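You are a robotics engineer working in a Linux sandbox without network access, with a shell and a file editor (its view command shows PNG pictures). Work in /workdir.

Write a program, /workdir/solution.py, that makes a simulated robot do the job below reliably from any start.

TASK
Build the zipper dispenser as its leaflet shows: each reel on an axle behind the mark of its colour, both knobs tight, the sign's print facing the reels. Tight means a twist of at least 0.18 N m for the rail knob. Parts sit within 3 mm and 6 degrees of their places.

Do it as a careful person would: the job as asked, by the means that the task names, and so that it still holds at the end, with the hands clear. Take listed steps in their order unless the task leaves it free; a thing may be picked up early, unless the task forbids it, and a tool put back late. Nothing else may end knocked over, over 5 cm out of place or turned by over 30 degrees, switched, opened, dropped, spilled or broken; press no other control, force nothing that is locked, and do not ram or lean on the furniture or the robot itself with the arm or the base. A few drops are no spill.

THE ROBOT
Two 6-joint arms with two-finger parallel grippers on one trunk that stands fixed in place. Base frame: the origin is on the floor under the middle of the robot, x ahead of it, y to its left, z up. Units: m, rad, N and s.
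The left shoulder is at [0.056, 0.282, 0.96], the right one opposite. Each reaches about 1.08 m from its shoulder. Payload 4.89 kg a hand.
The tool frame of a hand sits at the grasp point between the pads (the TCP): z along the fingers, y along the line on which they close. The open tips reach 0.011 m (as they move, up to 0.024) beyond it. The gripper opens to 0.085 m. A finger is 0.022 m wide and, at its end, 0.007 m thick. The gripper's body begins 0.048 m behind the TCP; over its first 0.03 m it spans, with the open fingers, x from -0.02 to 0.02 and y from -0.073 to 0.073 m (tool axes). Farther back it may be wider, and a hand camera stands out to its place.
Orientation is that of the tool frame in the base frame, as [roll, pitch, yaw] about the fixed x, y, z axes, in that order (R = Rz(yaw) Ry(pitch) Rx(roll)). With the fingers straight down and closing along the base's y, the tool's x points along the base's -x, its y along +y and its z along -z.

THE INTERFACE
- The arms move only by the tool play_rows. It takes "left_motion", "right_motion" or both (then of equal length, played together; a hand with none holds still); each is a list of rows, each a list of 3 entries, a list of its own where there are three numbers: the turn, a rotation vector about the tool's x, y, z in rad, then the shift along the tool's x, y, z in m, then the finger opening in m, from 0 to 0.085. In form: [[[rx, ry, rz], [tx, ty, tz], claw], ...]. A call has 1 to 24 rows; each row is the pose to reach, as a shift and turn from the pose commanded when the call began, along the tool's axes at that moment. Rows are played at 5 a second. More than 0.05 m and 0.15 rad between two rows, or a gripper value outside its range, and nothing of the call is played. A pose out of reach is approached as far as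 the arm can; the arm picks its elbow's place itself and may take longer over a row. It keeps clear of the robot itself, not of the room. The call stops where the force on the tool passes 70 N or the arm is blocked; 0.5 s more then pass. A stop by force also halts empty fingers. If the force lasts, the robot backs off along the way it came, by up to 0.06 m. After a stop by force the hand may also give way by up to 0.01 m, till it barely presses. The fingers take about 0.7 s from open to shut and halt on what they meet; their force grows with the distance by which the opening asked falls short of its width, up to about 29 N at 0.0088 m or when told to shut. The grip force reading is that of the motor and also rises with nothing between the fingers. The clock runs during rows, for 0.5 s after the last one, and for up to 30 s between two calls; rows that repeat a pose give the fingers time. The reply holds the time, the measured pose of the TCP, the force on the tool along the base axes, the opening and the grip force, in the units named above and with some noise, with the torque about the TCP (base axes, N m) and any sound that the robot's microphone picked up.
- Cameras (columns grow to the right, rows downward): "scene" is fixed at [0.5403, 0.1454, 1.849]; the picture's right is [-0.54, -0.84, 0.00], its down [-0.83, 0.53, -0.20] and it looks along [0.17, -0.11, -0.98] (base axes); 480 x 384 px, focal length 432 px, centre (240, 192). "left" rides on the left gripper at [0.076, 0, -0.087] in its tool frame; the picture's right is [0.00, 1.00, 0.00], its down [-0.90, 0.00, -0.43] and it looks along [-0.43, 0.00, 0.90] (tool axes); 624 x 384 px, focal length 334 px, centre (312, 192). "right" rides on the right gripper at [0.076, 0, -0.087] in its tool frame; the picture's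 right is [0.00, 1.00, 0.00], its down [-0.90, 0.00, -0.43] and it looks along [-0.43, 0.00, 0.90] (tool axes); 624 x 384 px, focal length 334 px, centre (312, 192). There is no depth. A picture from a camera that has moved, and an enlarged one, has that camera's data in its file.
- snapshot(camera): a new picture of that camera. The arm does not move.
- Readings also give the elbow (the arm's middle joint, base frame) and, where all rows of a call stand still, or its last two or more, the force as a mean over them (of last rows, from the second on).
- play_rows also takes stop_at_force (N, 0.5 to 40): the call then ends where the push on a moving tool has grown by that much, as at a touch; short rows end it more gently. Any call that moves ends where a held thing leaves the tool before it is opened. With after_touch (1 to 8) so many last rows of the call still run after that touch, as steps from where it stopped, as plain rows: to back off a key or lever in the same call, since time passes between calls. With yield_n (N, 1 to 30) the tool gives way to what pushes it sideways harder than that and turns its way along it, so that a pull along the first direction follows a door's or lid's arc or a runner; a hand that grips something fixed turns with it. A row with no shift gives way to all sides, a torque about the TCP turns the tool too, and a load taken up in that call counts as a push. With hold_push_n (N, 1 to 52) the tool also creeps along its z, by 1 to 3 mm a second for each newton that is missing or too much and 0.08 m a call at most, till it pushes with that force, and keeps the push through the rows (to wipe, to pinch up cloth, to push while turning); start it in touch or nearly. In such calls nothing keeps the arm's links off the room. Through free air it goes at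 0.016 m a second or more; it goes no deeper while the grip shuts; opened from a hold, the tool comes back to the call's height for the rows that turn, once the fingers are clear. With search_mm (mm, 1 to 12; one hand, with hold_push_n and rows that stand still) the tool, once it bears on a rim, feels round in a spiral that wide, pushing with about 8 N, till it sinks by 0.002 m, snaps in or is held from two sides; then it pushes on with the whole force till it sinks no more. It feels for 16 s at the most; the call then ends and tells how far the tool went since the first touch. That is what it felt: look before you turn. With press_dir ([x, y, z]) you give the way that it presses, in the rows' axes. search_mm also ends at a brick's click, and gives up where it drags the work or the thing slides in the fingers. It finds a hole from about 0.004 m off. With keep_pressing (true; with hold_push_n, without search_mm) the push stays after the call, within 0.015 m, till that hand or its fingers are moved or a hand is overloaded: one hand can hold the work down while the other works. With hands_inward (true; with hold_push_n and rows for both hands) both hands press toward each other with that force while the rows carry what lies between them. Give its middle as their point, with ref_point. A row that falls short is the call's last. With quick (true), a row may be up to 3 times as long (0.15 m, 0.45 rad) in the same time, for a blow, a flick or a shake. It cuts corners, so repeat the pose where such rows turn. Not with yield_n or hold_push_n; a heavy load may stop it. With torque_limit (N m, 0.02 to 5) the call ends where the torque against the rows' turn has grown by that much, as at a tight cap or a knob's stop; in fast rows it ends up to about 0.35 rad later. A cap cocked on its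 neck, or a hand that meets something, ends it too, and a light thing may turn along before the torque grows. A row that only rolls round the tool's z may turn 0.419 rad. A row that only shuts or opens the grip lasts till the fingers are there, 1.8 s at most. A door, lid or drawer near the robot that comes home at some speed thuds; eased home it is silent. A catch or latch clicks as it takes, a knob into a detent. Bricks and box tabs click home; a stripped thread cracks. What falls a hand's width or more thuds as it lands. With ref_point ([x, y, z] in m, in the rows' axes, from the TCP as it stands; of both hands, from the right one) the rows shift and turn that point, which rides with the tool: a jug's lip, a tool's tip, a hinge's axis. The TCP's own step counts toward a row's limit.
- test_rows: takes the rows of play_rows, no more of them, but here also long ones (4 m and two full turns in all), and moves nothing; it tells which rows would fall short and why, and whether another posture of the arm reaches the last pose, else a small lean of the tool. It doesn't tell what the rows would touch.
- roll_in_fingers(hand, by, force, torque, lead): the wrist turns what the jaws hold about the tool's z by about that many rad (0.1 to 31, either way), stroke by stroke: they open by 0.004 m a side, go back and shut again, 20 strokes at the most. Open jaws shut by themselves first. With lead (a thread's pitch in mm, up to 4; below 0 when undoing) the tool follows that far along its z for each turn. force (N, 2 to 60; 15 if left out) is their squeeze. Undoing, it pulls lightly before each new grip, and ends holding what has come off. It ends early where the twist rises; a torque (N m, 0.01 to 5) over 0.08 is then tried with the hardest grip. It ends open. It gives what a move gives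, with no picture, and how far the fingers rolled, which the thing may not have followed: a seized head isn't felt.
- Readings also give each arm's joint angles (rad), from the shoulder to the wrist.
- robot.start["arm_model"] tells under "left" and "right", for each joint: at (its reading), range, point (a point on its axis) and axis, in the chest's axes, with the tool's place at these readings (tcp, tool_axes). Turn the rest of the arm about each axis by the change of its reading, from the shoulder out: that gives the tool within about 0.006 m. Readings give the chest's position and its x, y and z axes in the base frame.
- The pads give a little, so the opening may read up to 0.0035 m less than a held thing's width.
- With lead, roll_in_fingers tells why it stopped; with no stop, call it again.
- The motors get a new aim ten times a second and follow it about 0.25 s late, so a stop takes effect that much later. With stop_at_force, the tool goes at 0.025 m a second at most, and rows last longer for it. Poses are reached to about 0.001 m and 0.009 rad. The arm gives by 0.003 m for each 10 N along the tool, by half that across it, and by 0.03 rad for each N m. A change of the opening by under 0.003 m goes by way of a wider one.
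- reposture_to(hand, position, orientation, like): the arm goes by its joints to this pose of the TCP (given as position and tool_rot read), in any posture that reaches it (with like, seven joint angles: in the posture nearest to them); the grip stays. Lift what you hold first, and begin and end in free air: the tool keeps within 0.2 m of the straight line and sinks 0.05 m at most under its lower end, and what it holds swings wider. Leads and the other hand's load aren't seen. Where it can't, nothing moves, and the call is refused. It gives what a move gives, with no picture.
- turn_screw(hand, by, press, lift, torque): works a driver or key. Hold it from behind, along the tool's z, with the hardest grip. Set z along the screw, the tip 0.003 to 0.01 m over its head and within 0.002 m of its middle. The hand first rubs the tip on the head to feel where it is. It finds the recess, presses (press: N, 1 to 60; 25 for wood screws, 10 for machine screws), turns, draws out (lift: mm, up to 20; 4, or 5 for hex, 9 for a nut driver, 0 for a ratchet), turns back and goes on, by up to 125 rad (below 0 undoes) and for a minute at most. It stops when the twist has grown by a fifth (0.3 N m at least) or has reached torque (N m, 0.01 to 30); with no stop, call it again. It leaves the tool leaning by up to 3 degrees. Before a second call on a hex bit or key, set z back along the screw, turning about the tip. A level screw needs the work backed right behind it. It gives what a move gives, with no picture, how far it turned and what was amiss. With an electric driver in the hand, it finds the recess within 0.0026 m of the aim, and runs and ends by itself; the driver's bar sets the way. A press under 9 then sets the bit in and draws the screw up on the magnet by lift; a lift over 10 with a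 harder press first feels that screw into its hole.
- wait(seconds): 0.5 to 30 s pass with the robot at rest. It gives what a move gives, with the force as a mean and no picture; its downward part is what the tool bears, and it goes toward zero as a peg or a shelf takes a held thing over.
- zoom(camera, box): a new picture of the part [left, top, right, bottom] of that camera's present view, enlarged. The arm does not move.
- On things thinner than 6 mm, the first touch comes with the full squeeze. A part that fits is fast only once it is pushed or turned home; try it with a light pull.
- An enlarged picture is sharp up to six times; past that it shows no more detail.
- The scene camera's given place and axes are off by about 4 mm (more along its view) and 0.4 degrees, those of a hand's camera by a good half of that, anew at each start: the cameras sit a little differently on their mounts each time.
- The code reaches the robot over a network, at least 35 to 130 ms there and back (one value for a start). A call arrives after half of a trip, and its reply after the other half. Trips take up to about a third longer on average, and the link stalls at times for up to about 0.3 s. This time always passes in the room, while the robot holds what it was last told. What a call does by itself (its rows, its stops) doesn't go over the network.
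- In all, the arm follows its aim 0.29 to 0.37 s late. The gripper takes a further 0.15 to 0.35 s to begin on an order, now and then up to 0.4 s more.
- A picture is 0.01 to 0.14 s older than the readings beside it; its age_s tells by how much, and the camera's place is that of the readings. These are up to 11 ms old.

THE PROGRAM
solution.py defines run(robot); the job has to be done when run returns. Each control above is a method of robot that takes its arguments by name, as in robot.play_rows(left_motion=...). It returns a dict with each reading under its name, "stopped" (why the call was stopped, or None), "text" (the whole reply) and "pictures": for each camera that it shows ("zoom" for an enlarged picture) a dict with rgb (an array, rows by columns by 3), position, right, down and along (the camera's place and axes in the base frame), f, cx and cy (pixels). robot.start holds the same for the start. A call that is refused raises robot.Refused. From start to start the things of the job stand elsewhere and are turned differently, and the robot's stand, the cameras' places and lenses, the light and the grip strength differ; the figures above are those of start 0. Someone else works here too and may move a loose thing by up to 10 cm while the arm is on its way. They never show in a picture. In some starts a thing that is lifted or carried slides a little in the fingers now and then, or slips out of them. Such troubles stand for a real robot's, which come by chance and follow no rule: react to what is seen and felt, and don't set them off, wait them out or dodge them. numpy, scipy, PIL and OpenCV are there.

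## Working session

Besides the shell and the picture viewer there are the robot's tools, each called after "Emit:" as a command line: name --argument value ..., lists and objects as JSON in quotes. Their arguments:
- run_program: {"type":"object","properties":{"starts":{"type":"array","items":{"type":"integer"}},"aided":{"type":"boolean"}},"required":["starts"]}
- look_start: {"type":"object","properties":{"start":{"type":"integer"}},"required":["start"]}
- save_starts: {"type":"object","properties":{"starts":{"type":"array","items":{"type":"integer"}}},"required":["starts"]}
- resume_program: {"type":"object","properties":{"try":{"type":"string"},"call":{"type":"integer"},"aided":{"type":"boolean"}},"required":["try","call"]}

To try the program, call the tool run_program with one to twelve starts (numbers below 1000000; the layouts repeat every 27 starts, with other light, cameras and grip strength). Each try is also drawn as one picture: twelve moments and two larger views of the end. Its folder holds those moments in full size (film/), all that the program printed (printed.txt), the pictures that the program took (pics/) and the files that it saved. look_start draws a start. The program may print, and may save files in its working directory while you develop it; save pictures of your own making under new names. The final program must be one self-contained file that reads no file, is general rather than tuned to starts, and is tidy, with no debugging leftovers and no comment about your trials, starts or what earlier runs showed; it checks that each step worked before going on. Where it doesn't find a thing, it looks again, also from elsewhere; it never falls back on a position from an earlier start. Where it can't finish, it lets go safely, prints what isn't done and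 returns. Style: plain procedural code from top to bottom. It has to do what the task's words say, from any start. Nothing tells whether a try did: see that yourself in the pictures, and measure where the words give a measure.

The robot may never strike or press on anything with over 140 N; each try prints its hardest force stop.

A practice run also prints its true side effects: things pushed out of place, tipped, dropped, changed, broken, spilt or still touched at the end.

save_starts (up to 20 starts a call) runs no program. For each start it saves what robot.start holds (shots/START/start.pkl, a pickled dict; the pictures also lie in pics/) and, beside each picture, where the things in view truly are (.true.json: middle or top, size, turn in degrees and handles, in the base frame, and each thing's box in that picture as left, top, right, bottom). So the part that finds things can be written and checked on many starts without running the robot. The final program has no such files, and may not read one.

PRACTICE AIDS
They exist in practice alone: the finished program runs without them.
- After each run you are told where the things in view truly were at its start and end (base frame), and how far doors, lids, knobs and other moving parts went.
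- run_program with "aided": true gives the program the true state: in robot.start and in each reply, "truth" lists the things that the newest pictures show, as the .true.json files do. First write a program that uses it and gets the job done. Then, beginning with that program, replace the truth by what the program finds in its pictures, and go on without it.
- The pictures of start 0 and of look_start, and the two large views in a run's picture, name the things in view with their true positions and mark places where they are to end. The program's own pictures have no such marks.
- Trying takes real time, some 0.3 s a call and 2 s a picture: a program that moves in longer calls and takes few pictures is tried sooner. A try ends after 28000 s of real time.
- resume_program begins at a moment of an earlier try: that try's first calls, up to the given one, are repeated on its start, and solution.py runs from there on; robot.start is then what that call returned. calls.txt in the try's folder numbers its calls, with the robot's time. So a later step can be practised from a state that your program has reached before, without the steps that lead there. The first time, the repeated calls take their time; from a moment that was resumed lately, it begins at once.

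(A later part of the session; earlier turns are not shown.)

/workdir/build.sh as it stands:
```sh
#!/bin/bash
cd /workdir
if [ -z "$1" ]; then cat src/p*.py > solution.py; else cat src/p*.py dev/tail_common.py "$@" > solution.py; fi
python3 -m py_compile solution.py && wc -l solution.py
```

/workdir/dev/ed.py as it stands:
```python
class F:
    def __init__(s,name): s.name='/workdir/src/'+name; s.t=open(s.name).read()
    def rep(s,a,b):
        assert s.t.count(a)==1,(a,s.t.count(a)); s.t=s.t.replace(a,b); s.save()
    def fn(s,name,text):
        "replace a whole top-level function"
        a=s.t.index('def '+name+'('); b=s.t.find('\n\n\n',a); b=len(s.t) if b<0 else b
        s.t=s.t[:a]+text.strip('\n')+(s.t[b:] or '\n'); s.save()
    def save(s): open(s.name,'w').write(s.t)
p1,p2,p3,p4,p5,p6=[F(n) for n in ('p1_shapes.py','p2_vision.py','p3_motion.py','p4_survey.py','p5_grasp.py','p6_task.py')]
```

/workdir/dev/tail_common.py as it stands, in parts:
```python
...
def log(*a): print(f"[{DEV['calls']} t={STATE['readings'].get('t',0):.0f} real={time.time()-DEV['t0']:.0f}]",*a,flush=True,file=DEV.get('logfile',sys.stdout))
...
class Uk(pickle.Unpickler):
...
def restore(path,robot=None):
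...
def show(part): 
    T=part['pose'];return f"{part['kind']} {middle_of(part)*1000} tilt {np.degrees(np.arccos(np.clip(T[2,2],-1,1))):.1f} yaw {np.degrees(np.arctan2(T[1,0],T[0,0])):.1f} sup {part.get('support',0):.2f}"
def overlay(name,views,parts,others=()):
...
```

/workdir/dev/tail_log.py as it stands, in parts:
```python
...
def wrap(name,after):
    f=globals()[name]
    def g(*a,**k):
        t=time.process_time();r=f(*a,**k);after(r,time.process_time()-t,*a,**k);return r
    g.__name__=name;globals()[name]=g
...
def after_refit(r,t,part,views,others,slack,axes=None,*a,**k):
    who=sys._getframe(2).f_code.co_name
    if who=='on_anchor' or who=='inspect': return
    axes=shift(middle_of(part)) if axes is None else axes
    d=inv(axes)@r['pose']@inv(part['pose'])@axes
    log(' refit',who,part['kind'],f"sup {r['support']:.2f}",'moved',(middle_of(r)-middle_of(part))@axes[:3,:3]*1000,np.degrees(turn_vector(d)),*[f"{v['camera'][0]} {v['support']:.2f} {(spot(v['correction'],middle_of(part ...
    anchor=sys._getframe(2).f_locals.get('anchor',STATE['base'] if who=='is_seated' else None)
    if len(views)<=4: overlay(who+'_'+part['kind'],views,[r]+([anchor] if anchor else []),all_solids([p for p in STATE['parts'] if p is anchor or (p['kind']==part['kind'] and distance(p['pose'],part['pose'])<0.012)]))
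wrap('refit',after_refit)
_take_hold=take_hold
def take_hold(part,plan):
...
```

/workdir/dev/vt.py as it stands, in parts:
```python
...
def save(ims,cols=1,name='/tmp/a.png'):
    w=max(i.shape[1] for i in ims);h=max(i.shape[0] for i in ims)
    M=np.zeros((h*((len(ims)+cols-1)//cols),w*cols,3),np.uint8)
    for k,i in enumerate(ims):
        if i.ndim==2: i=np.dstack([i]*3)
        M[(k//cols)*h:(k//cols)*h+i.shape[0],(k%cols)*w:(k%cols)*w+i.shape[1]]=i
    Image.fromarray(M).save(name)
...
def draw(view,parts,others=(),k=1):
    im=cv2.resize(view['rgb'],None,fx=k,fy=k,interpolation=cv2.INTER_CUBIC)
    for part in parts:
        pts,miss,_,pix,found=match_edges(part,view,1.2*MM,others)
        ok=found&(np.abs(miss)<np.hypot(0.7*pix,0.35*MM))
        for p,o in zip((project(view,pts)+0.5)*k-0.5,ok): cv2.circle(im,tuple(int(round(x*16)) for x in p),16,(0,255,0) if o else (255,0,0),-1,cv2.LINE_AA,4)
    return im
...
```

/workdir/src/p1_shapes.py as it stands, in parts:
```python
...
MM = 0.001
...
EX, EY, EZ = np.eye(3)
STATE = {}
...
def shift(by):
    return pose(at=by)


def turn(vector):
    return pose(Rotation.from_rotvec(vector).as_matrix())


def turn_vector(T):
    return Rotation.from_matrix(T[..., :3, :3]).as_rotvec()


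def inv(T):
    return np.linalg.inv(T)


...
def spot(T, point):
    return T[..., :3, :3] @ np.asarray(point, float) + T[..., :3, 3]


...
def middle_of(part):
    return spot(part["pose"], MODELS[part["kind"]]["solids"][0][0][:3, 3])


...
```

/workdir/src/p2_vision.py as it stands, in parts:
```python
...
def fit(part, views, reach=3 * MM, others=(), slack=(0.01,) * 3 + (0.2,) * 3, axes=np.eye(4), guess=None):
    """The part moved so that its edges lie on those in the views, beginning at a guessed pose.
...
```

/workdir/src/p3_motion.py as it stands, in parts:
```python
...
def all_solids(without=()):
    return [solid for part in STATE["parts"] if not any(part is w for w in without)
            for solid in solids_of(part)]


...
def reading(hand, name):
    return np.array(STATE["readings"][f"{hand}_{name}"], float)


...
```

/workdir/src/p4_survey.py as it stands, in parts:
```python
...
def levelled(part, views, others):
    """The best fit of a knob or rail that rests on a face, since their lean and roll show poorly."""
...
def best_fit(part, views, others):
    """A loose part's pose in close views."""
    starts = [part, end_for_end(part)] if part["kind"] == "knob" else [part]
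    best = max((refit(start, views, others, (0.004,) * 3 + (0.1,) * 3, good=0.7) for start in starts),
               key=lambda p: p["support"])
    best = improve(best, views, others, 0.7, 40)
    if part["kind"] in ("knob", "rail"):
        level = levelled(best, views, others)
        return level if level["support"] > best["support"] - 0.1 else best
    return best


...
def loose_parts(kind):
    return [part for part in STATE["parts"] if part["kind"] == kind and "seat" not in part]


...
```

```bash
cd /workdir && cat src/p6_task.py; cat dev/tail_common.py
```

```text
# --------------------------------------------------------------- the steps

def region(T, x, y, z):
    """Points over a box (mm) in the frame T."""
    return place(T, skin([box(x, y, z)], 0.015))


def insert(hand, goal, way, anchor, sights, force, short=2 * MM, beyond=3 * MM, rub=True):
    """Lines the held part up and pushes it along its way, till no more than short is left.

    Gives the goal as the hand's own readings have it.
    """
    kind = STATE["held"][hand]["kind"]
    if carry(hand, goal, way):
        slide(hand, shift(2 * way) @ goal, 0.004)
        raise Trouble(f"something is in the {kind}'s way")
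    for _ in range(4):
        aim = line_up(hand, goal, way, anchor, sights)
        left = push(hand, aim, way, force, beyond=beyond)
        if left > short and rub:
            wiggle(hand, way)
            left = push(hand, aim, way, force, beyond=beyond)
        if left < short:
            return aim
        slide(hand, shift(way) @ aim, 0.004)
    raise Trouble(f"the {kind} doesn't go in")


def leave_seated(hand, goal):
    """Lets go of a part and makes sure that it sits at its goal; gives that part."""
    part = STATE["held"][hand]
    let_go(hand)
    part["pose"] = goal
    views = [picture(either, middle_of(part), 0.22) for either in HANDS if not is_parked(either)]
    if not is_seated(part, against_base(views)):
        raise Trouble(f"the {part['kind']} doesn't sit in its place")
    part["seat"] = inv(STATE["base"]["pose"]) @ goal
    return part


def fit_upright(mortise):
    goals, way = same_poses("upright", on_base(mortise)), 0.022 * EZ
    hand, goal = fetch(candidates("upright", goals, way), goals, way)
    aim = insert(hand, goal, way, STATE["base"], [region(goal, (-18, 18), (-7, 7), (4, 50))], 5, 8 * MM, 0)
    push(hand, aim, way, 15, beyond=6 * MM)
    return leave_seated(hand, goal)


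def fit_rail(middle):
    goals, way = same_poses("rail", on_base(middle)), (STUD_HEIGHT + 6) * MM * EZ
    hand, goal = fetch(candidates("rail", goals, way), goals, way)
    ends = [region(on_base(stud), (-9, 9), (-13, 13), (15, 46)) for stud in STUDS]
    insert(hand, goal, way, STATE["base"], ends, 5)
    return leave_seated(hand, goal)


def start_knob(goals):
    """Sets a knob on a stud and feels that it has dropped over its end; gives that knob and its hand."""
    way = (STUD_HEIGHT - RAIL_HEIGHT + 7) * MM * EZ
    hand, goal = fetch(candidates("knob", goals, way), goals, way, most_lean=0.05)
    knob, sights = STATE["held"][hand], [region(goal, (-13, 13), (-13, 13), (3, 22))] * 2
    for _ in range(3):
        insert(hand, goal, way, STATE["base"], sights, 4, 12 * MM, rub=False)
        touching = tool(hand)
        felt = play(hand, [STATE["aim"][hand]] * 3, hold_push_n=8, search_mm=4)
        STATE["aim"][hand] = tool(hand)
        if felt and "held from two sides" in felt and (knob["pose"] - goal)[2, 3] < 8.5 * MM:
            if (touching - tool(hand))[2, 3] < 2 * MM:
                settle(hand, touching)
            return knob, hand
        slide(hand, shift(way) @ knob["pose"], 0.004)
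    raise Trouble("the knob doesn't find its stud")


def fit_knob(stud):
    goals = same_poses("knob", on_base(stud, RAIL_HEIGHT))
    begun = [(knob, None) for knob in loose_parts("knob")
             if distance(knob["pose"], goals[0]) < 0.008 and inspect(knob) and knob["pose"][2, 2] > 0.9]
    knob, hand = begun[0] if begun else start_knob(goals)
    # The wrist turns about its own axis, so the knob has to lie on that.
    if hand and (np.hypot(*(tool(hand) - knob["pose"])[:2, 3]) > 2 * MM or tool(hand)[2, 2] > -0.998):
        let_go(hand)
        hand = None
    if not hand:
        knob["pose"] = shift((knob["pose"] - goals[0])[2, 3] * EZ) @ goals[0]
        picking = pick_costs(knob, obstacles([knob]), most_lean=0.05)
        plan = best_plan("knob", picking, picking)
        hand = plan["hand"]
        take_hold(knob, plan)
    for _ in range(6):
        stopped = call("roll_in_fingers", hand=hand, by=25, force=20, torque=KNOB_TORQUE, lead=1.0)["stopped"]
        STATE["aim"][hand] = tool(hand)
        if stopped and "torque asked for" in stopped:
            return leave_seated(hand, goals[0])
        if stopped and "nothing" in stopped:
            break
    let_go(hand)
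    raise Trouble("the knob doesn't get tight")


def tape_hue(reel):
    rings = ((42.5, 8), (42.5, -8), (33, 13.5), (33, -13.5))
    points = place(reel["pose"], np.vstack([circle(*ring, 1, 48)[:, :3] for ring in rings]))
    return hue(colour_at(reel["views"], points[points[:, 2] >= np.percentile(points[:, 2], 80)], solids_of(reel)))


def reel_for(mark):
    """The loose reel that goes behind a mark, when each free mark gets the reel most like it."""
    marks = [free for free in MARKS if (fit_reel, free) not in STATE["placed"]]
    reels = loose_parts("reel")
    reels += itertools.islice(confirmed_doubts("reel"), max(len(marks) - len(reels), 0))
    if len(reels) < len(marks):
        raise Trouble("a reel is not to be seen")
    unlike = np.array([[np.sum((tape - STATE["hues"][free]) ** 2) for free in marks] for tape in map(tape_hue, reels)])
    order = min(itertools.permutations(range(len(reels)), len(marks)),
                key=lambda order: unlike[order, range(len(marks))].sum())
    return reels[order[marks.index(mark)]]


def axle_in(reel):
    """How far along its bore a reel's views show an axle; None if they show none."""
    slack, others = (3e-4, 3e-4, 0.003, 0.01, 0.01, 0.01), all_solids()
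    fits = [fit({"kind": "axle", "pose": reel["pose"] @ shift(z * EZ)}, reel["views"], 2 * MM, others, slack, reel["pose"])
            for z in np.arange(-0.016, 0.017, 0.004)]
    best = max(fits, key=lambda axle: axle["support"])
    return spot(inv(reel["pose"]), middle_of(best))[2] if best["support"] > 0.45 else None


def thread_axle(reel):
    """Pushes an axle through a reel's bore."""
    goals, length = same_poses("axle", reel["pose"]), 0.043
    ways = length * goals[:, :3, 2]
    hand, goal = fetch(candidates("axle", goals, ways), goals, ways)
    axle = STATE["held"][hand]
    STATE["threaded"] = True
    sights = [region(goal, (-8, 8), (-8, 8), (14, 40))]
    insert(hand, goal, length * goal[:3, 2], reel, sights, 2.5, 4 * MM, -1 * MM, rub=False)
    let_go(hand)
    STATE["parts"] = [part for part in STATE["parts"] if part is not axle]


def centre_axle(reel, offset):
    """Pinches the axle's ends, so that it stands out alike on both sides of the reel."""
    middle, axis = middle_of(reel), reel["pose"][:3, 2]
    ways = [spot(turn(a * axis), -EZ) for a in np.radians(np.arange(-45, 46, 15))]
    pinches = np.array([frame(z, np.cross(side * axis, z), middle + (4 * MM - tip_reach(AXLE_LENGTH)) * z)
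                        for z in ways for side in (1, -1)])
    hand, opening = nearer_hand(middle), min(AXLE_LENGTH + ROOM + 2 * abs(offset), WIDEST)
    park(other(hand))
    set_claw(hand, opening)
    free = clearance(hand, pinches, opening, obstacles([reel]), [PARKED[other(hand)]]) >= 2 * MM
    if not go_to_best(hand, pinches[free] @ shift(-APPROACH * EZ), 3 * (1 + pinches[free, 2, 2])):
        raise Trouble("there is no way to the axle's ends")
    over = STATE["aim"][hand]
    stopped = go_straight(hand, over @ shift(APPROACH * EZ), 0.005, stop_at_force=3)
    width = opening if stopped else set_claw(hand, AXLE_LENGTH - 4 * MM)
    set_claw(hand, opening)
    go_straight(hand, over)
    if abs(width - AXLE_LENGTH) > 2.5 * MM:
        raise Trouble("the axle isn't felt in the reel")


def fit_reel(mark):
    seat = on_base((MORTISES[0][0], mark[1], 0), AXLE_HEIGHT) @ turn(np.pi / 2 * EX)
    goals, way = same_poses("reel", seat), 0.028 * EZ
    reel = reel_for(mark)
    if not inspect(reel):
        raise Trouble("the reel isn't where it was")
    offset = axle_in(reel) if STATE["threaded"] else None
    if offset is None:
        thread_axle(reel)
        if not inspect(reel):
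            raise Trouble("the reel didn't stay in its cradle")
        offset = axle_in(reel) or 0
    centre_axle(reel, offset)
    hand, goal = fetch([reel], goals, way)
    insert(hand, goal, way, STATE["base"], [region(seat, (-8, 8), (18, 36), (-25, 25))], 3, rub=False)
    leave_seated(hand, goal)
    STATE["threaded"] = False
    return reel


def print_forward(sign):
    """The sign, its pose turned so that the printed side, with its blue band on top, is toward -x."""
    band = np.array([(-3, y, z) for y in range(-72, 73, 12) for z in (110, 125, 144)]) * MM
    middle = shift(0.075 * EZ)
    poses = [sign["pose"] @ middle @ turn(np.pi * axis) @ inv(middle) for axis in (0 * EZ, EX, EY, EZ)]
    views = sign["views"] + nearest_views(STATE["map"]["views"], middle_of(sign), 12)
    hues = np.array([hue(colour_at(views, place(T, band), solids_of(sign))) for T in poses])
    sign["pose"] = poses[np.argmax(hues[:, 2] - hues[:, 0])]
    return sign


def fit_sign(slot):
    """The sign enters with one corner, slides to that end of the slot, and is then set level."""
    goals, way = on_base(slot, -SLOT_DEPTH)[None], (SLOT_DEPTH + 6) * MM * EZ
    hand, goal = fetch(map(print_forward, candidates("sign", goals, way)), goals, way, most_lean=1.45)
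    sign, side = STATE["held"][hand], 1 if hand == "right" else -1
    tipped = nudged(np.eye(4), np.array([0, 0, 0, -0.09 * side, 0, 0]), np.array([0, 0.08 * side, 0.008]))
    entry = goal @ shift((0, -0.005 * side, 0.006)) @ tipped
    corner = region(goal, (-3, 3), (68 * side, 84 * side), (SLOT_DEPTH + 2, SLOT_DEPTH + 25))
    for _ in range(3):
        aim = insert(hand, entry, SLOT_DEPTH * MM * EZ, STATE["base"], [corner] * 2, 2.5, 3 * MM, 0)
        slide(hand, shift(0.007 * side * goal[:3, 1]) @ aim, 1 * MM, stop_at_force=2.5)
        go_straight(hand, tool_for(hand, sign["pose"] @ inv(tipped)), 2 * MM, stop_at_force=5)
        aim = aim @ inv(entry) @ goal
        if angle(sign["pose"], aim) < 0.03 and push(hand, aim, way, 6, beyond=5 * MM) < 2.5 * MM:
            return leave_seated(hand, goal)
        slide(hand, shift(way) @ sign["pose"], 0.004)
    raise Trouble("the sign doesn't go in")


# ----------------------------------------------------------------- the job

STEPS = {(step, at): f"{name} {number}" if len(places) > 1 else name
         for step, name, places in ((fit_upright, "upright", MORTISES), (fit_rail, "rail", [RAIL_MIDDLE]),
                                    (fit_knob, "knob", STUDS), (fit_reel, "reel", MARKS),
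                                    (fit_sign, "sign", [SIGN_SLOT]))
         for number, at in enumerate(places, 1)}
MOST_TRIES = 5


def begin(robot):
    pictures = robot.start["pictures"]
    STATE.update(robot=robot, readings=dict(robot.start), held={}, parts=[], placed={}, refuted=[], threaded=False,
                 chance=np.random.default_rng(0), claw={hand: WIDEST for hand in HANDS},
                 mount={camera: np.eye(4) for camera in pictures},
                 white={hand: np.full(3, 200.0) for hand in HANDS})
    STATE["tried grasps"] = []
    STATE["aim"] = {hand: tool(hand) for hand in HANDS}
    STATE["lens"] = {camera: make_view(shot, camera, (), WIDEST if camera in HANDS else None)
                     for camera, shot in pictures.items()}


def build():
    """Takes the steps that are left, in the leaflet's order, and looks the result over."""
    if "hues" not in STATE:
        find_base()
    clear_hands()
    survey()
    for step, at in STEPS:
        if (step, at) not in STATE["placed"]:
            STATE["placed"][step, at] = step(at)
            STATE["tried grasps"].clear()
    clear_hands()
    views = sweep("right", [-0.09]) + sweep("left", [0.09])
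    follow_base(views)
    check_placed(views)


def run(robot):
    begin(robot)
    tries = collections.Counter()
    while len(STATE["placed"]) < len(STEPS) and max(tries.values(), default=0) < MOST_TRIES:
        try:
            build()
        except (Trouble, robot.Refused) as trouble:
            print(f"Looking the bench over again: {trouble}")
        tries[len(STATE["placed"])] += 1
    try:
        clear_hands()
    except (Trouble, robot.Refused) as trouble:
        print(f"The hands aren't clear: {trouble}")
    left = [name for step, name in STEPS.items() if step not in STATE["placed"]]
    print("Not done: " + ", ".join(left) if left else "The dispenser is built.")


# ======================= development only
import pickle, time, os, sys
np.set_printoptions(precision=1,suppress=True,linewidth=200)
DEV={'calls':0,'t0':time.time(),'n':0}
_call=call
def call(name,**kw):
    DEV['calls']+=1
    r=_call(name,**kw)
    if r.get('stopped'): log(f"    {name} stopped:",r['stopped'][:110])
    if 'truth' in r: DEV['truth']=r['truth']
    for line in r.get('text','').split('\n'):
        if line.startswith(('sound','heard')) or 'microphone' in line: log('    SOUND',line[:150])
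    return r
def log(*a): print(f"[{DEV['calls']} t={STATE['readings'].get('t',0):.0f} real={time.time()-DEV['t0']:.0f}]",*a,flush=True,file=DEV.get('logfile',sys.stdout))
class Pk(pickle.Pickler):
    def persistent_id(self,o):
        if isinstance(o,dict) and 'tones' in o:
            if 'file' not in o:
                DEV['n']+=1;o['file']=f"{DEV['dir']}/v{DEV['calls']}_{DEV['n']}.pkl"
                pickle.dump({k:v for k,v in o.items() if k!='tones'},open(os.path.basename(o['file']),'wb'))
            return o['file']
        if o is STATE.get('robot'): return 'robot'
        if callable(o) and getattr(o,'__name__','').startswith('fit_'): return 'fn:'+o.__name__
class Uk(pickle.Unpickler):
    memo_={}
    def persistent_load(self,f):
        if f=='robot': return None
        if f.startswith('fn:'): return globals()[f[3:]]
        if f not in self.memo_:
            v=pickle.load(open(f,'rb'));v['tones']=tones_of(v['rgb']);v.setdefault('slack',0.0006);self.memo_[f]=v
        return self.memo_[f]
def checkpoint(tag):
    with open(f"ck_{DEV['calls']}_{tag}.pkl",'wb') as f: Pk(f).dump(STATE)
    log('checkpoint',tag)
def restore(path,robot=None):
    STATE.clear();STATE.update(Uk(open(path,'rb')).load());STATE['robot']=robot
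    DEV['calls']=int(os.path.basename(path).split('_')[1])
    if 'placed' not in STATE:
        STATE['placed']={};STATE['threaded']=False;STATE['hues']=dict(zip(MARKS,STATE['hues']))
        for p in STATE['parts']:
            if p.get('placed'):
                p['seat']=inv(STATE['base']['pose'])@p['pose']
                k=min([k for k in STEPS if k[0].__name__=='fit_'+p['kind']],key=lambda k:abs(k[1][1]*MM-p['seat'][1,3]));STATE['placed'][k]=p
    STATE.setdefault('tried grasps',[])
    for p in STATE['held'].values(): p.setdefault('square grip',p['grip'])
    if robot is not None: STATE['readings'].update(robot.start)
def show(part): 
    T=part['pose'];return f"{part['kind']} {middle_of(part)*1000} tilt {np.degrees(np.arccos(np.clip(T[2,2],-1,1))):.1f} yaw {np.degrees(np.arctan2(T[1,0],T[0,0])):.1f} sup {part.get('support',0):.2f}"
def overlay(name,views,parts,others=()):
    ims=[]
    for view in views:
        im=view['rgb'].copy()
        for part in parts:
            if len(parts)==1 and len(views)>1 and 'correction' not in view: parts=[part]=[fit(part,[dict(view,slack=1e-5)],1.5*MM,others,(0.0006,)*3+(1e-4,)*3)]
            pts,miss,_,pix,found=match_edges(part,view,1.2*MM,list(others)+[s for p in parts if p is not part for s in solids_of(p)])
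            ok=found&(np.abs(miss)<np.hypot(0.7*pix,0.35*MM))
            for p,o in zip(project(view,pts),ok): cv2.circle(im,tuple(int(round(x*16)) for x in p),22,(0,255,0) if o else (255,0,0),-1,cv2.LINE_AA,4)
        ims.append(im)
    cv2.imwrite(f"o{DEV['calls']:04d}_{name}.jpg",np.hstack(ims)[...,::-1])
```

```bash
cd /workdir && python3 - <<'E'
s=open('dev/tail_log.py').read()
s=s.replace("if who=='on_anchor' or who=='inspect': return","if who not in ('take_hold','is_seated','follow_base'): return")
s=s.replace("_take_hold=take_hold","""def after_fingers(r,t,hand,views,others,at):
    f=sys._getframe(2);who=f.f_code.co_name;part=STATE['held'][hand]
    d=inv(at)@r['pose']@inv(part['grip']);q=inv(at)@r['pose']@inv(part['square grip'])
    log(' fingers',who,part['kind'],f"sup {r['support']:.2f} w {float(reading(hand,'grip_width'))*1000:.1f}",'moved',(middle_of(r)-middle_of(dict(part,pose=at@part['grip'])))@at[:3,:3]*1000,np.degrees(turn_vector(d)),'off square %.1f'%np.degrees(np.linalg.norm(turn_vector(q))),*[f"{v['camera'][0]} {v['support']:.2f} {(spot(v['correction'],middle_of(part))-middle_of(part))*1000}" for v in views if 'correction' in v],f'cpu {t:.0f}')
    anchor=f.f_locals.get('anchor')
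    overlay(who+'_'+part['kind'],views,[r]+([anchor] if anchor else []),all_solids([part,anchor]) if anchor else others)
wrap('find_in_fingers',after_fingers)
def after_wiggle(r,t,hand,way): log('  wiggle',reading(hand,'ft_force'))
wrap('wiggle',after_wiggle)
def after_let(r,t,hand): log('  let go',hand)
wrap('let_go',after_let)
_take_hold=take_hold""")
open('dev/tail_log.py','w').write(s)
E
echo "MOST_TRIES=3" > /tmp/run.py; ./build.sh dev/tail_log.py /tmp/run.py; ls runs | tail -20; df -h /workdir | tail -1; du -sh runs
```

```text
2307 solution.py
008_start0
009_start0
010_start0
011_start0
012_start0
013_start0
014_start0
014_start1
014_start2
014_start5
014_start8
014_start9
015_start8
016_start0
016_start1
016_start2
016_start3
016_start4
016_start5
017_start2
/dev/vda        252G  7.7G   74G  10% /
3.6G	runs
```

```bash
cd /workdir && cat dev/vt.py; ls runs/016_start5 | grep -E "^ck_|rail"; grep -v "^\S* t=\S* real=\S*      " runs/016_start5/log.txt | grep -v checkpoint | cut -c1-200 | sed 's/ t=[0-9]* real=[0-9]*//' | grep -A14 fit_rail | head -60
```

```text
import sys,pickle,time,glob,os
os.environ['OMP_NUM_THREADS']='1'
for f in sorted(glob.glob('/workdir/src/p*.py')): exec(compile(open(f).read(),f,'exec'))
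from PIL import Image
np.set_printoptions(precision=2,suppress=True,linewidth=200)
def save(ims,cols=1,name='/tmp/a.png'):
    w=max(i.shape[1] for i in ims);h=max(i.shape[0] for i in ims)
    M=np.zeros((h*((len(ims)+cols-1)//cols),w*cols,3),np.uint8)
    for k,i in enumerate(ims):
        if i.ndim==2: i=np.dstack([i]*3)
        M[(k//cols)*h:(k//cols)*h+i.shape[0],(k%cols)*w:(k%cols)*w+i.shape[1]]=i
    Image.fromarray(M).save(name)
def hcol(H):
    im=cv2.applyColorMap(np.clip((np.nan_to_num(H,nan=0.72)-0.72)*1750,0,255).astype(np.uint8),cv2.COLORMAP_TURBO)[::-1,::-1,::-1].copy()
    return im
def ccol(C): return np.clip(C*220,0,255).astype(np.uint8)[::-1,::-1].copy()
def reset():
    STATE.clear();STATE.update(mount={c:np.eye(4) for c in HANDS+('scene',)},white={c:np.full(3,200.) for c in HANDS+('scene',)})
def draw(view,parts,others=(),k=1):
    im=cv2.resize(view['rgb'],None,fx=k,fy=k,interpolation=cv2.INTER_CUBIC)
    for part in parts:
        pts,miss,_,pix,found=match_edges(part,view,1.2*MM,others)
        ok=found&(np.abs(miss)<np.hypot(0.7*pix,0.35*MM))
        for p,o in zip((project(view,pts)+0.5)*k-0.5,ok): cv2.circle(im,tuple(int(round(x*16)) for x in p),16,(0,255,0) if o else (255,0,0),-1,cv2.LINE_AA,4)
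    return im
exec(open('/workdir/dev/tail_common.py').read())
import json
def load_view(run,n,hand,width):
    zs=[int(l.split()[0]) for l in open(f'/workdir/runs/{run}/calls.txt') if l.split()[-1]=='zoom']
    fs=sorted(glob.glob(f'/workdir/runs/{run}/pics/*_zoom.json'),key=lambda f:int(os.path.basename(f).split('_')[0]));assert len(fs)==len(zs),(len(fs),len(zs))
    f=fs[np.searchsorted(zs,n)]
    d=json.load(open(f));d['rgb']=np.array(Image.open(f[:-4]+'png').convert('RGB'))
    v=make_view(d,hand);T=v['given']@inv(CAMERA)
    v['blockers']=moved(T,finger_solids(width));v['opening']=width
    return v,T
def set_tool(hand,T,width):
    STATE['readings'].update({hand+'_position':T[:3,3],hand+'_tool_rot':Rotation.from_matrix(T[:3,:3]).as_euler('xyz'),hand+'_grip_width':width})
ck_167_upright.pkl
ck_197_upright.pkl
ck_225_upright.pkl
ck_253_upright.pkl
ck_282_upright.pkl
ck_29_clear_hands.pkl
ck_329_clear_hands.pkl
ck_476_upright.pkl
ck_505_rail.pkl
ck_521_clear_hands.pkl
ck_664_rail.pkl
ck_699_knob.pkl
ck_729_knob.pkl
ck_761_reel.pkl
ck_851_reel.pkl
ck_934_reel.pkl
ck_974_clear_hands.pkl
o0511_inspect_rail.jpg
o0516_take_hold_rail.jpg
o0668_inspect_rail.jpg
o0672_take_hold_rail.jpg
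o0677_check_grip_rail.jpg
o0679_check_grip_rail.jpg
o0684_line_up_rail.jpg
o0691_line_up_rail.jpg
o0699_is_seated_rail.jpg
[505] ===== fit_rail ((-65, 0, 0),)
[511] inspect True rail [656.5  72.6 765.3] tilt 49.6 yaw 0.2 sup 0.64 cpu 2.6
[511]   plan_move cost 3.91 cpu 1
[511] plan right cost 3.91 w 16  z pick [ 76.1  -0.  -64.8] z place [  -0.1    0.  -100. ] tcp in part [ 0.  0. 35.] to [737.7  72.8 770.1] skew 0
[516]  refit take_hold rail sup 0.54 moved [-3.5 -0.2 -2.9] [-0.4 -0.3 -0.4]
[518]     play_rows stopped: stopped in row 15 (right hand): the force on the tool changed by as much as was asked; the commanded pose now 
[521] TROUBLE the fingers missed the rail
[521] ===== clear_hands ()
[664]  refit follow_base base sup 0.69 moved [0.2 0.2 0. ] [ 0. -0.  0.]
[664]  refit is_seated upright sup 0.74 moved [-0.5 -1.3  1.3] [-0.1 -0.1  0.2]
[664]  refit is_seated upright sup 0.75 moved [ 0.1 -0.1  1.3] [0.1 0.  0.1]
[664]  refit is_seated upright sup 0.67 moved [0.5 0.8 0.7] [ 0.4 -0.1  0.1]
[664]  refit is_seated upright sup 0.73 moved [0.6 0.4 1. ] [ 0.3 -0.  -0. ]
[664]  refit is_seated upright sup 0.76 moved [-0.2 -0.4  1.4] [ 0.2  0.1 -0.3]
[664] survey 66 cpu 77
[664] ===== fit_rail ((-65, 0, 0),)
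[668] inspect True rail [656.   71.7 759.7] tilt 0.5 yaw 0.2 sup 0.57 cpu 2.1
[668]   plan_move cost 1.40 cpu 1
[668] plan left cost 1.40 w 16  z pick [ -0.   35.1 -93.7] z place [ -0.1  34.2 -94. ] tcp in part [ 0.   8.6 33.5] to [737.8  73.  770.1] skew 0
[672]  refit take_hold rail sup 0.91 moved [ 0.4  0.  -0. ] [ 0.   0.  -0.1]
[675]  picked, width 16.1 force [ 0.3  0.7 -0.6]
[677]  refit check_grip rail sup 0.68 moved [-1.3 -0.2  3.7] [-0. -1.  0.]
[679]  refit check_grip rail sup 0.82 moved [ 1.   0.  -2.6] [ 0.   0.3 -0.1]
[684]  refit line_up rail sup 0.84 moved [ 2.4 -0.4  1.6] [-0.2  0.4 -0.1] l 0.82 [-0.2 -0.9 -0.4] r 0.80 [-0.1  1.  -0.5]
[687]     play_rows stopped: stopped in row 8 (left hand): the force on the tool changed by as much as was asked; the commanded pose now li
[687]   push left 22.3 [ 0.9  0.1 -1.1] [  0.  20. -30.]
[691]  refit line_up rail sup 0.82 moved [0.  0.1 0.5] [-0.3  0.1 -0.3] l 0.89 [-0.1 -0.9 -0. ] r 0.82 [ 0.   0.8 -1. ]
[695]   push left -0.5 [-1.1  0.3  2.6] [90. 10. 10.]
[699]  refit is_seated rail sup 0.84 moved [ 0.9 -0.1  0. ] [-0.2  0.3  0.1] l 0.84 [-0.1 -1.  -0.3] r 0.93 [ 0.1  0.7 -0.9]
[699] ===== fit_knob ((-65, 128, 0),)
```

```bash
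cd /workdir && cat > /tmp/r1.py <<'E'
exec(open('/workdir/dev/vt.py').read())
restore('/workdir/runs/016_start5/ck_521_clear_hands.pkl')
rail=loose_parts('rail')[0];views=rail['views'];print(show(rail),len(views))
others=all_solids([rail])
restore0=dict(STATE)
Uk.memo_.clear()
restore('/workdir/runs/016_start5/ck_505_rail.pkl')
r0=loose_parts('rail')[0];print('survey',show(r0))
t=time.time();b=best_fit(r0,views,others);print(show(b),time.time()-t)
l=levelled(r0,views,others);print(show(l))
true=dict(r0,pose=shift((0.656,0.0722,0.749))@turn(0.0*EZ))
f=fit(true,views,2.5*MM,others);print('true',show(f))
save([draw(v,[p],others,2) for p in (b,f) for v in views],2)
E
python3 /tmp/r1.py; grep -i rail runs/016_start5/*.txt | grep -v "^runs/016_start5/log" | head -5 | cut -c1-300
```

```text
rail [652.9  72.4 762.4] tilt 49.9 yaw -179.7 sup 0.64 2
survey rail [657.   71.5 760.1] tilt 9.1 yaw 0.1 sup 0.69
rail [657.8  72.6 760.7] tilt 0.6 yaw -0.6 sup 0.62 4.28605318069458
rail [656.5  72.1 759. ] tilt 0.1 yaw 0.1 sup 0.66
true rail [656.5  72.5 758.9] tilt 2.3 yaw 0.1 sup 0.60
runs/016_start5/printed.txt:Looking the bench over again: the fingers missed the rail
```

View /tmp/a.png

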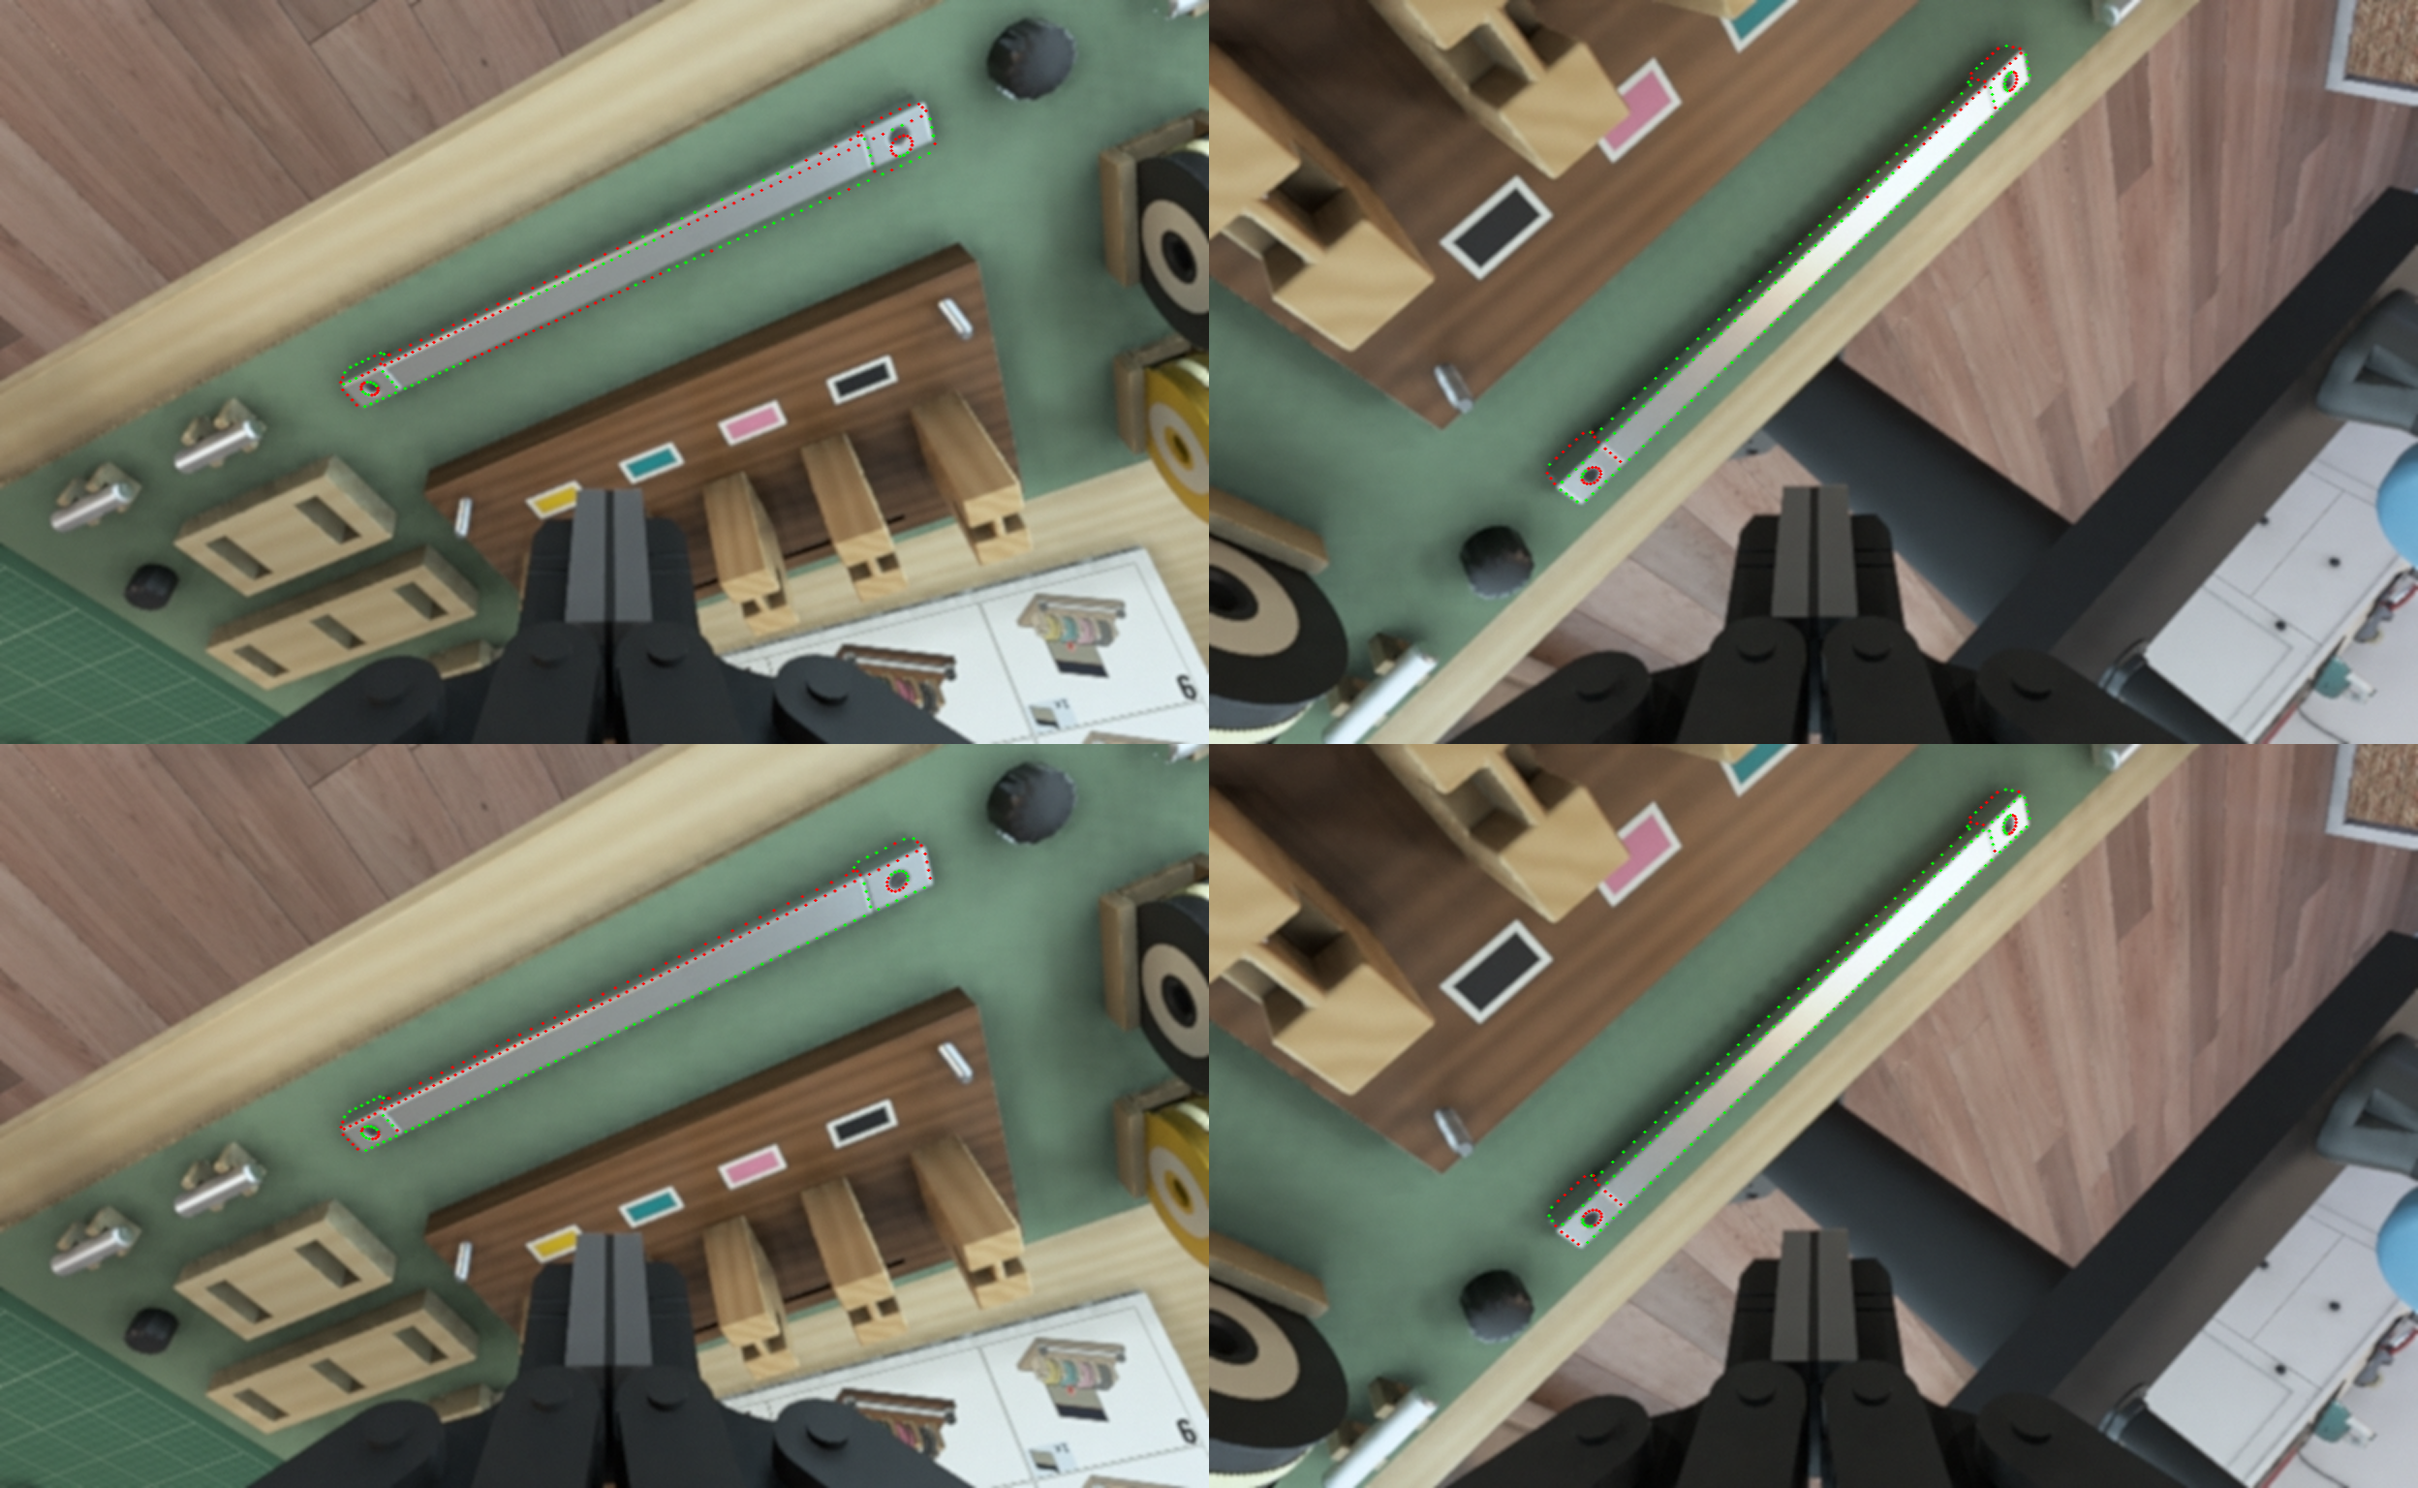

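```bash
cd /workdir && python3 - <<'E'
exec(open('dev/ed.py').read())
p4.rep("""        level = levelled(best, views, others)
""","""        level = max((levelled(start, views, others) for start in (part, best)), key=lambda p: p["support"])
""")
E
grep -n "level = max" src/p4_survey.py; ./build.sh dev/tail_log.py /tmp/run.py; rm -rf runs/00[1-9]_* runs/01[0-3]_*
```

```text
121:        level = max((levelled(start, views, others) for start in (part, best)), key=lambda p: p["support"])
2307 solution.py
```

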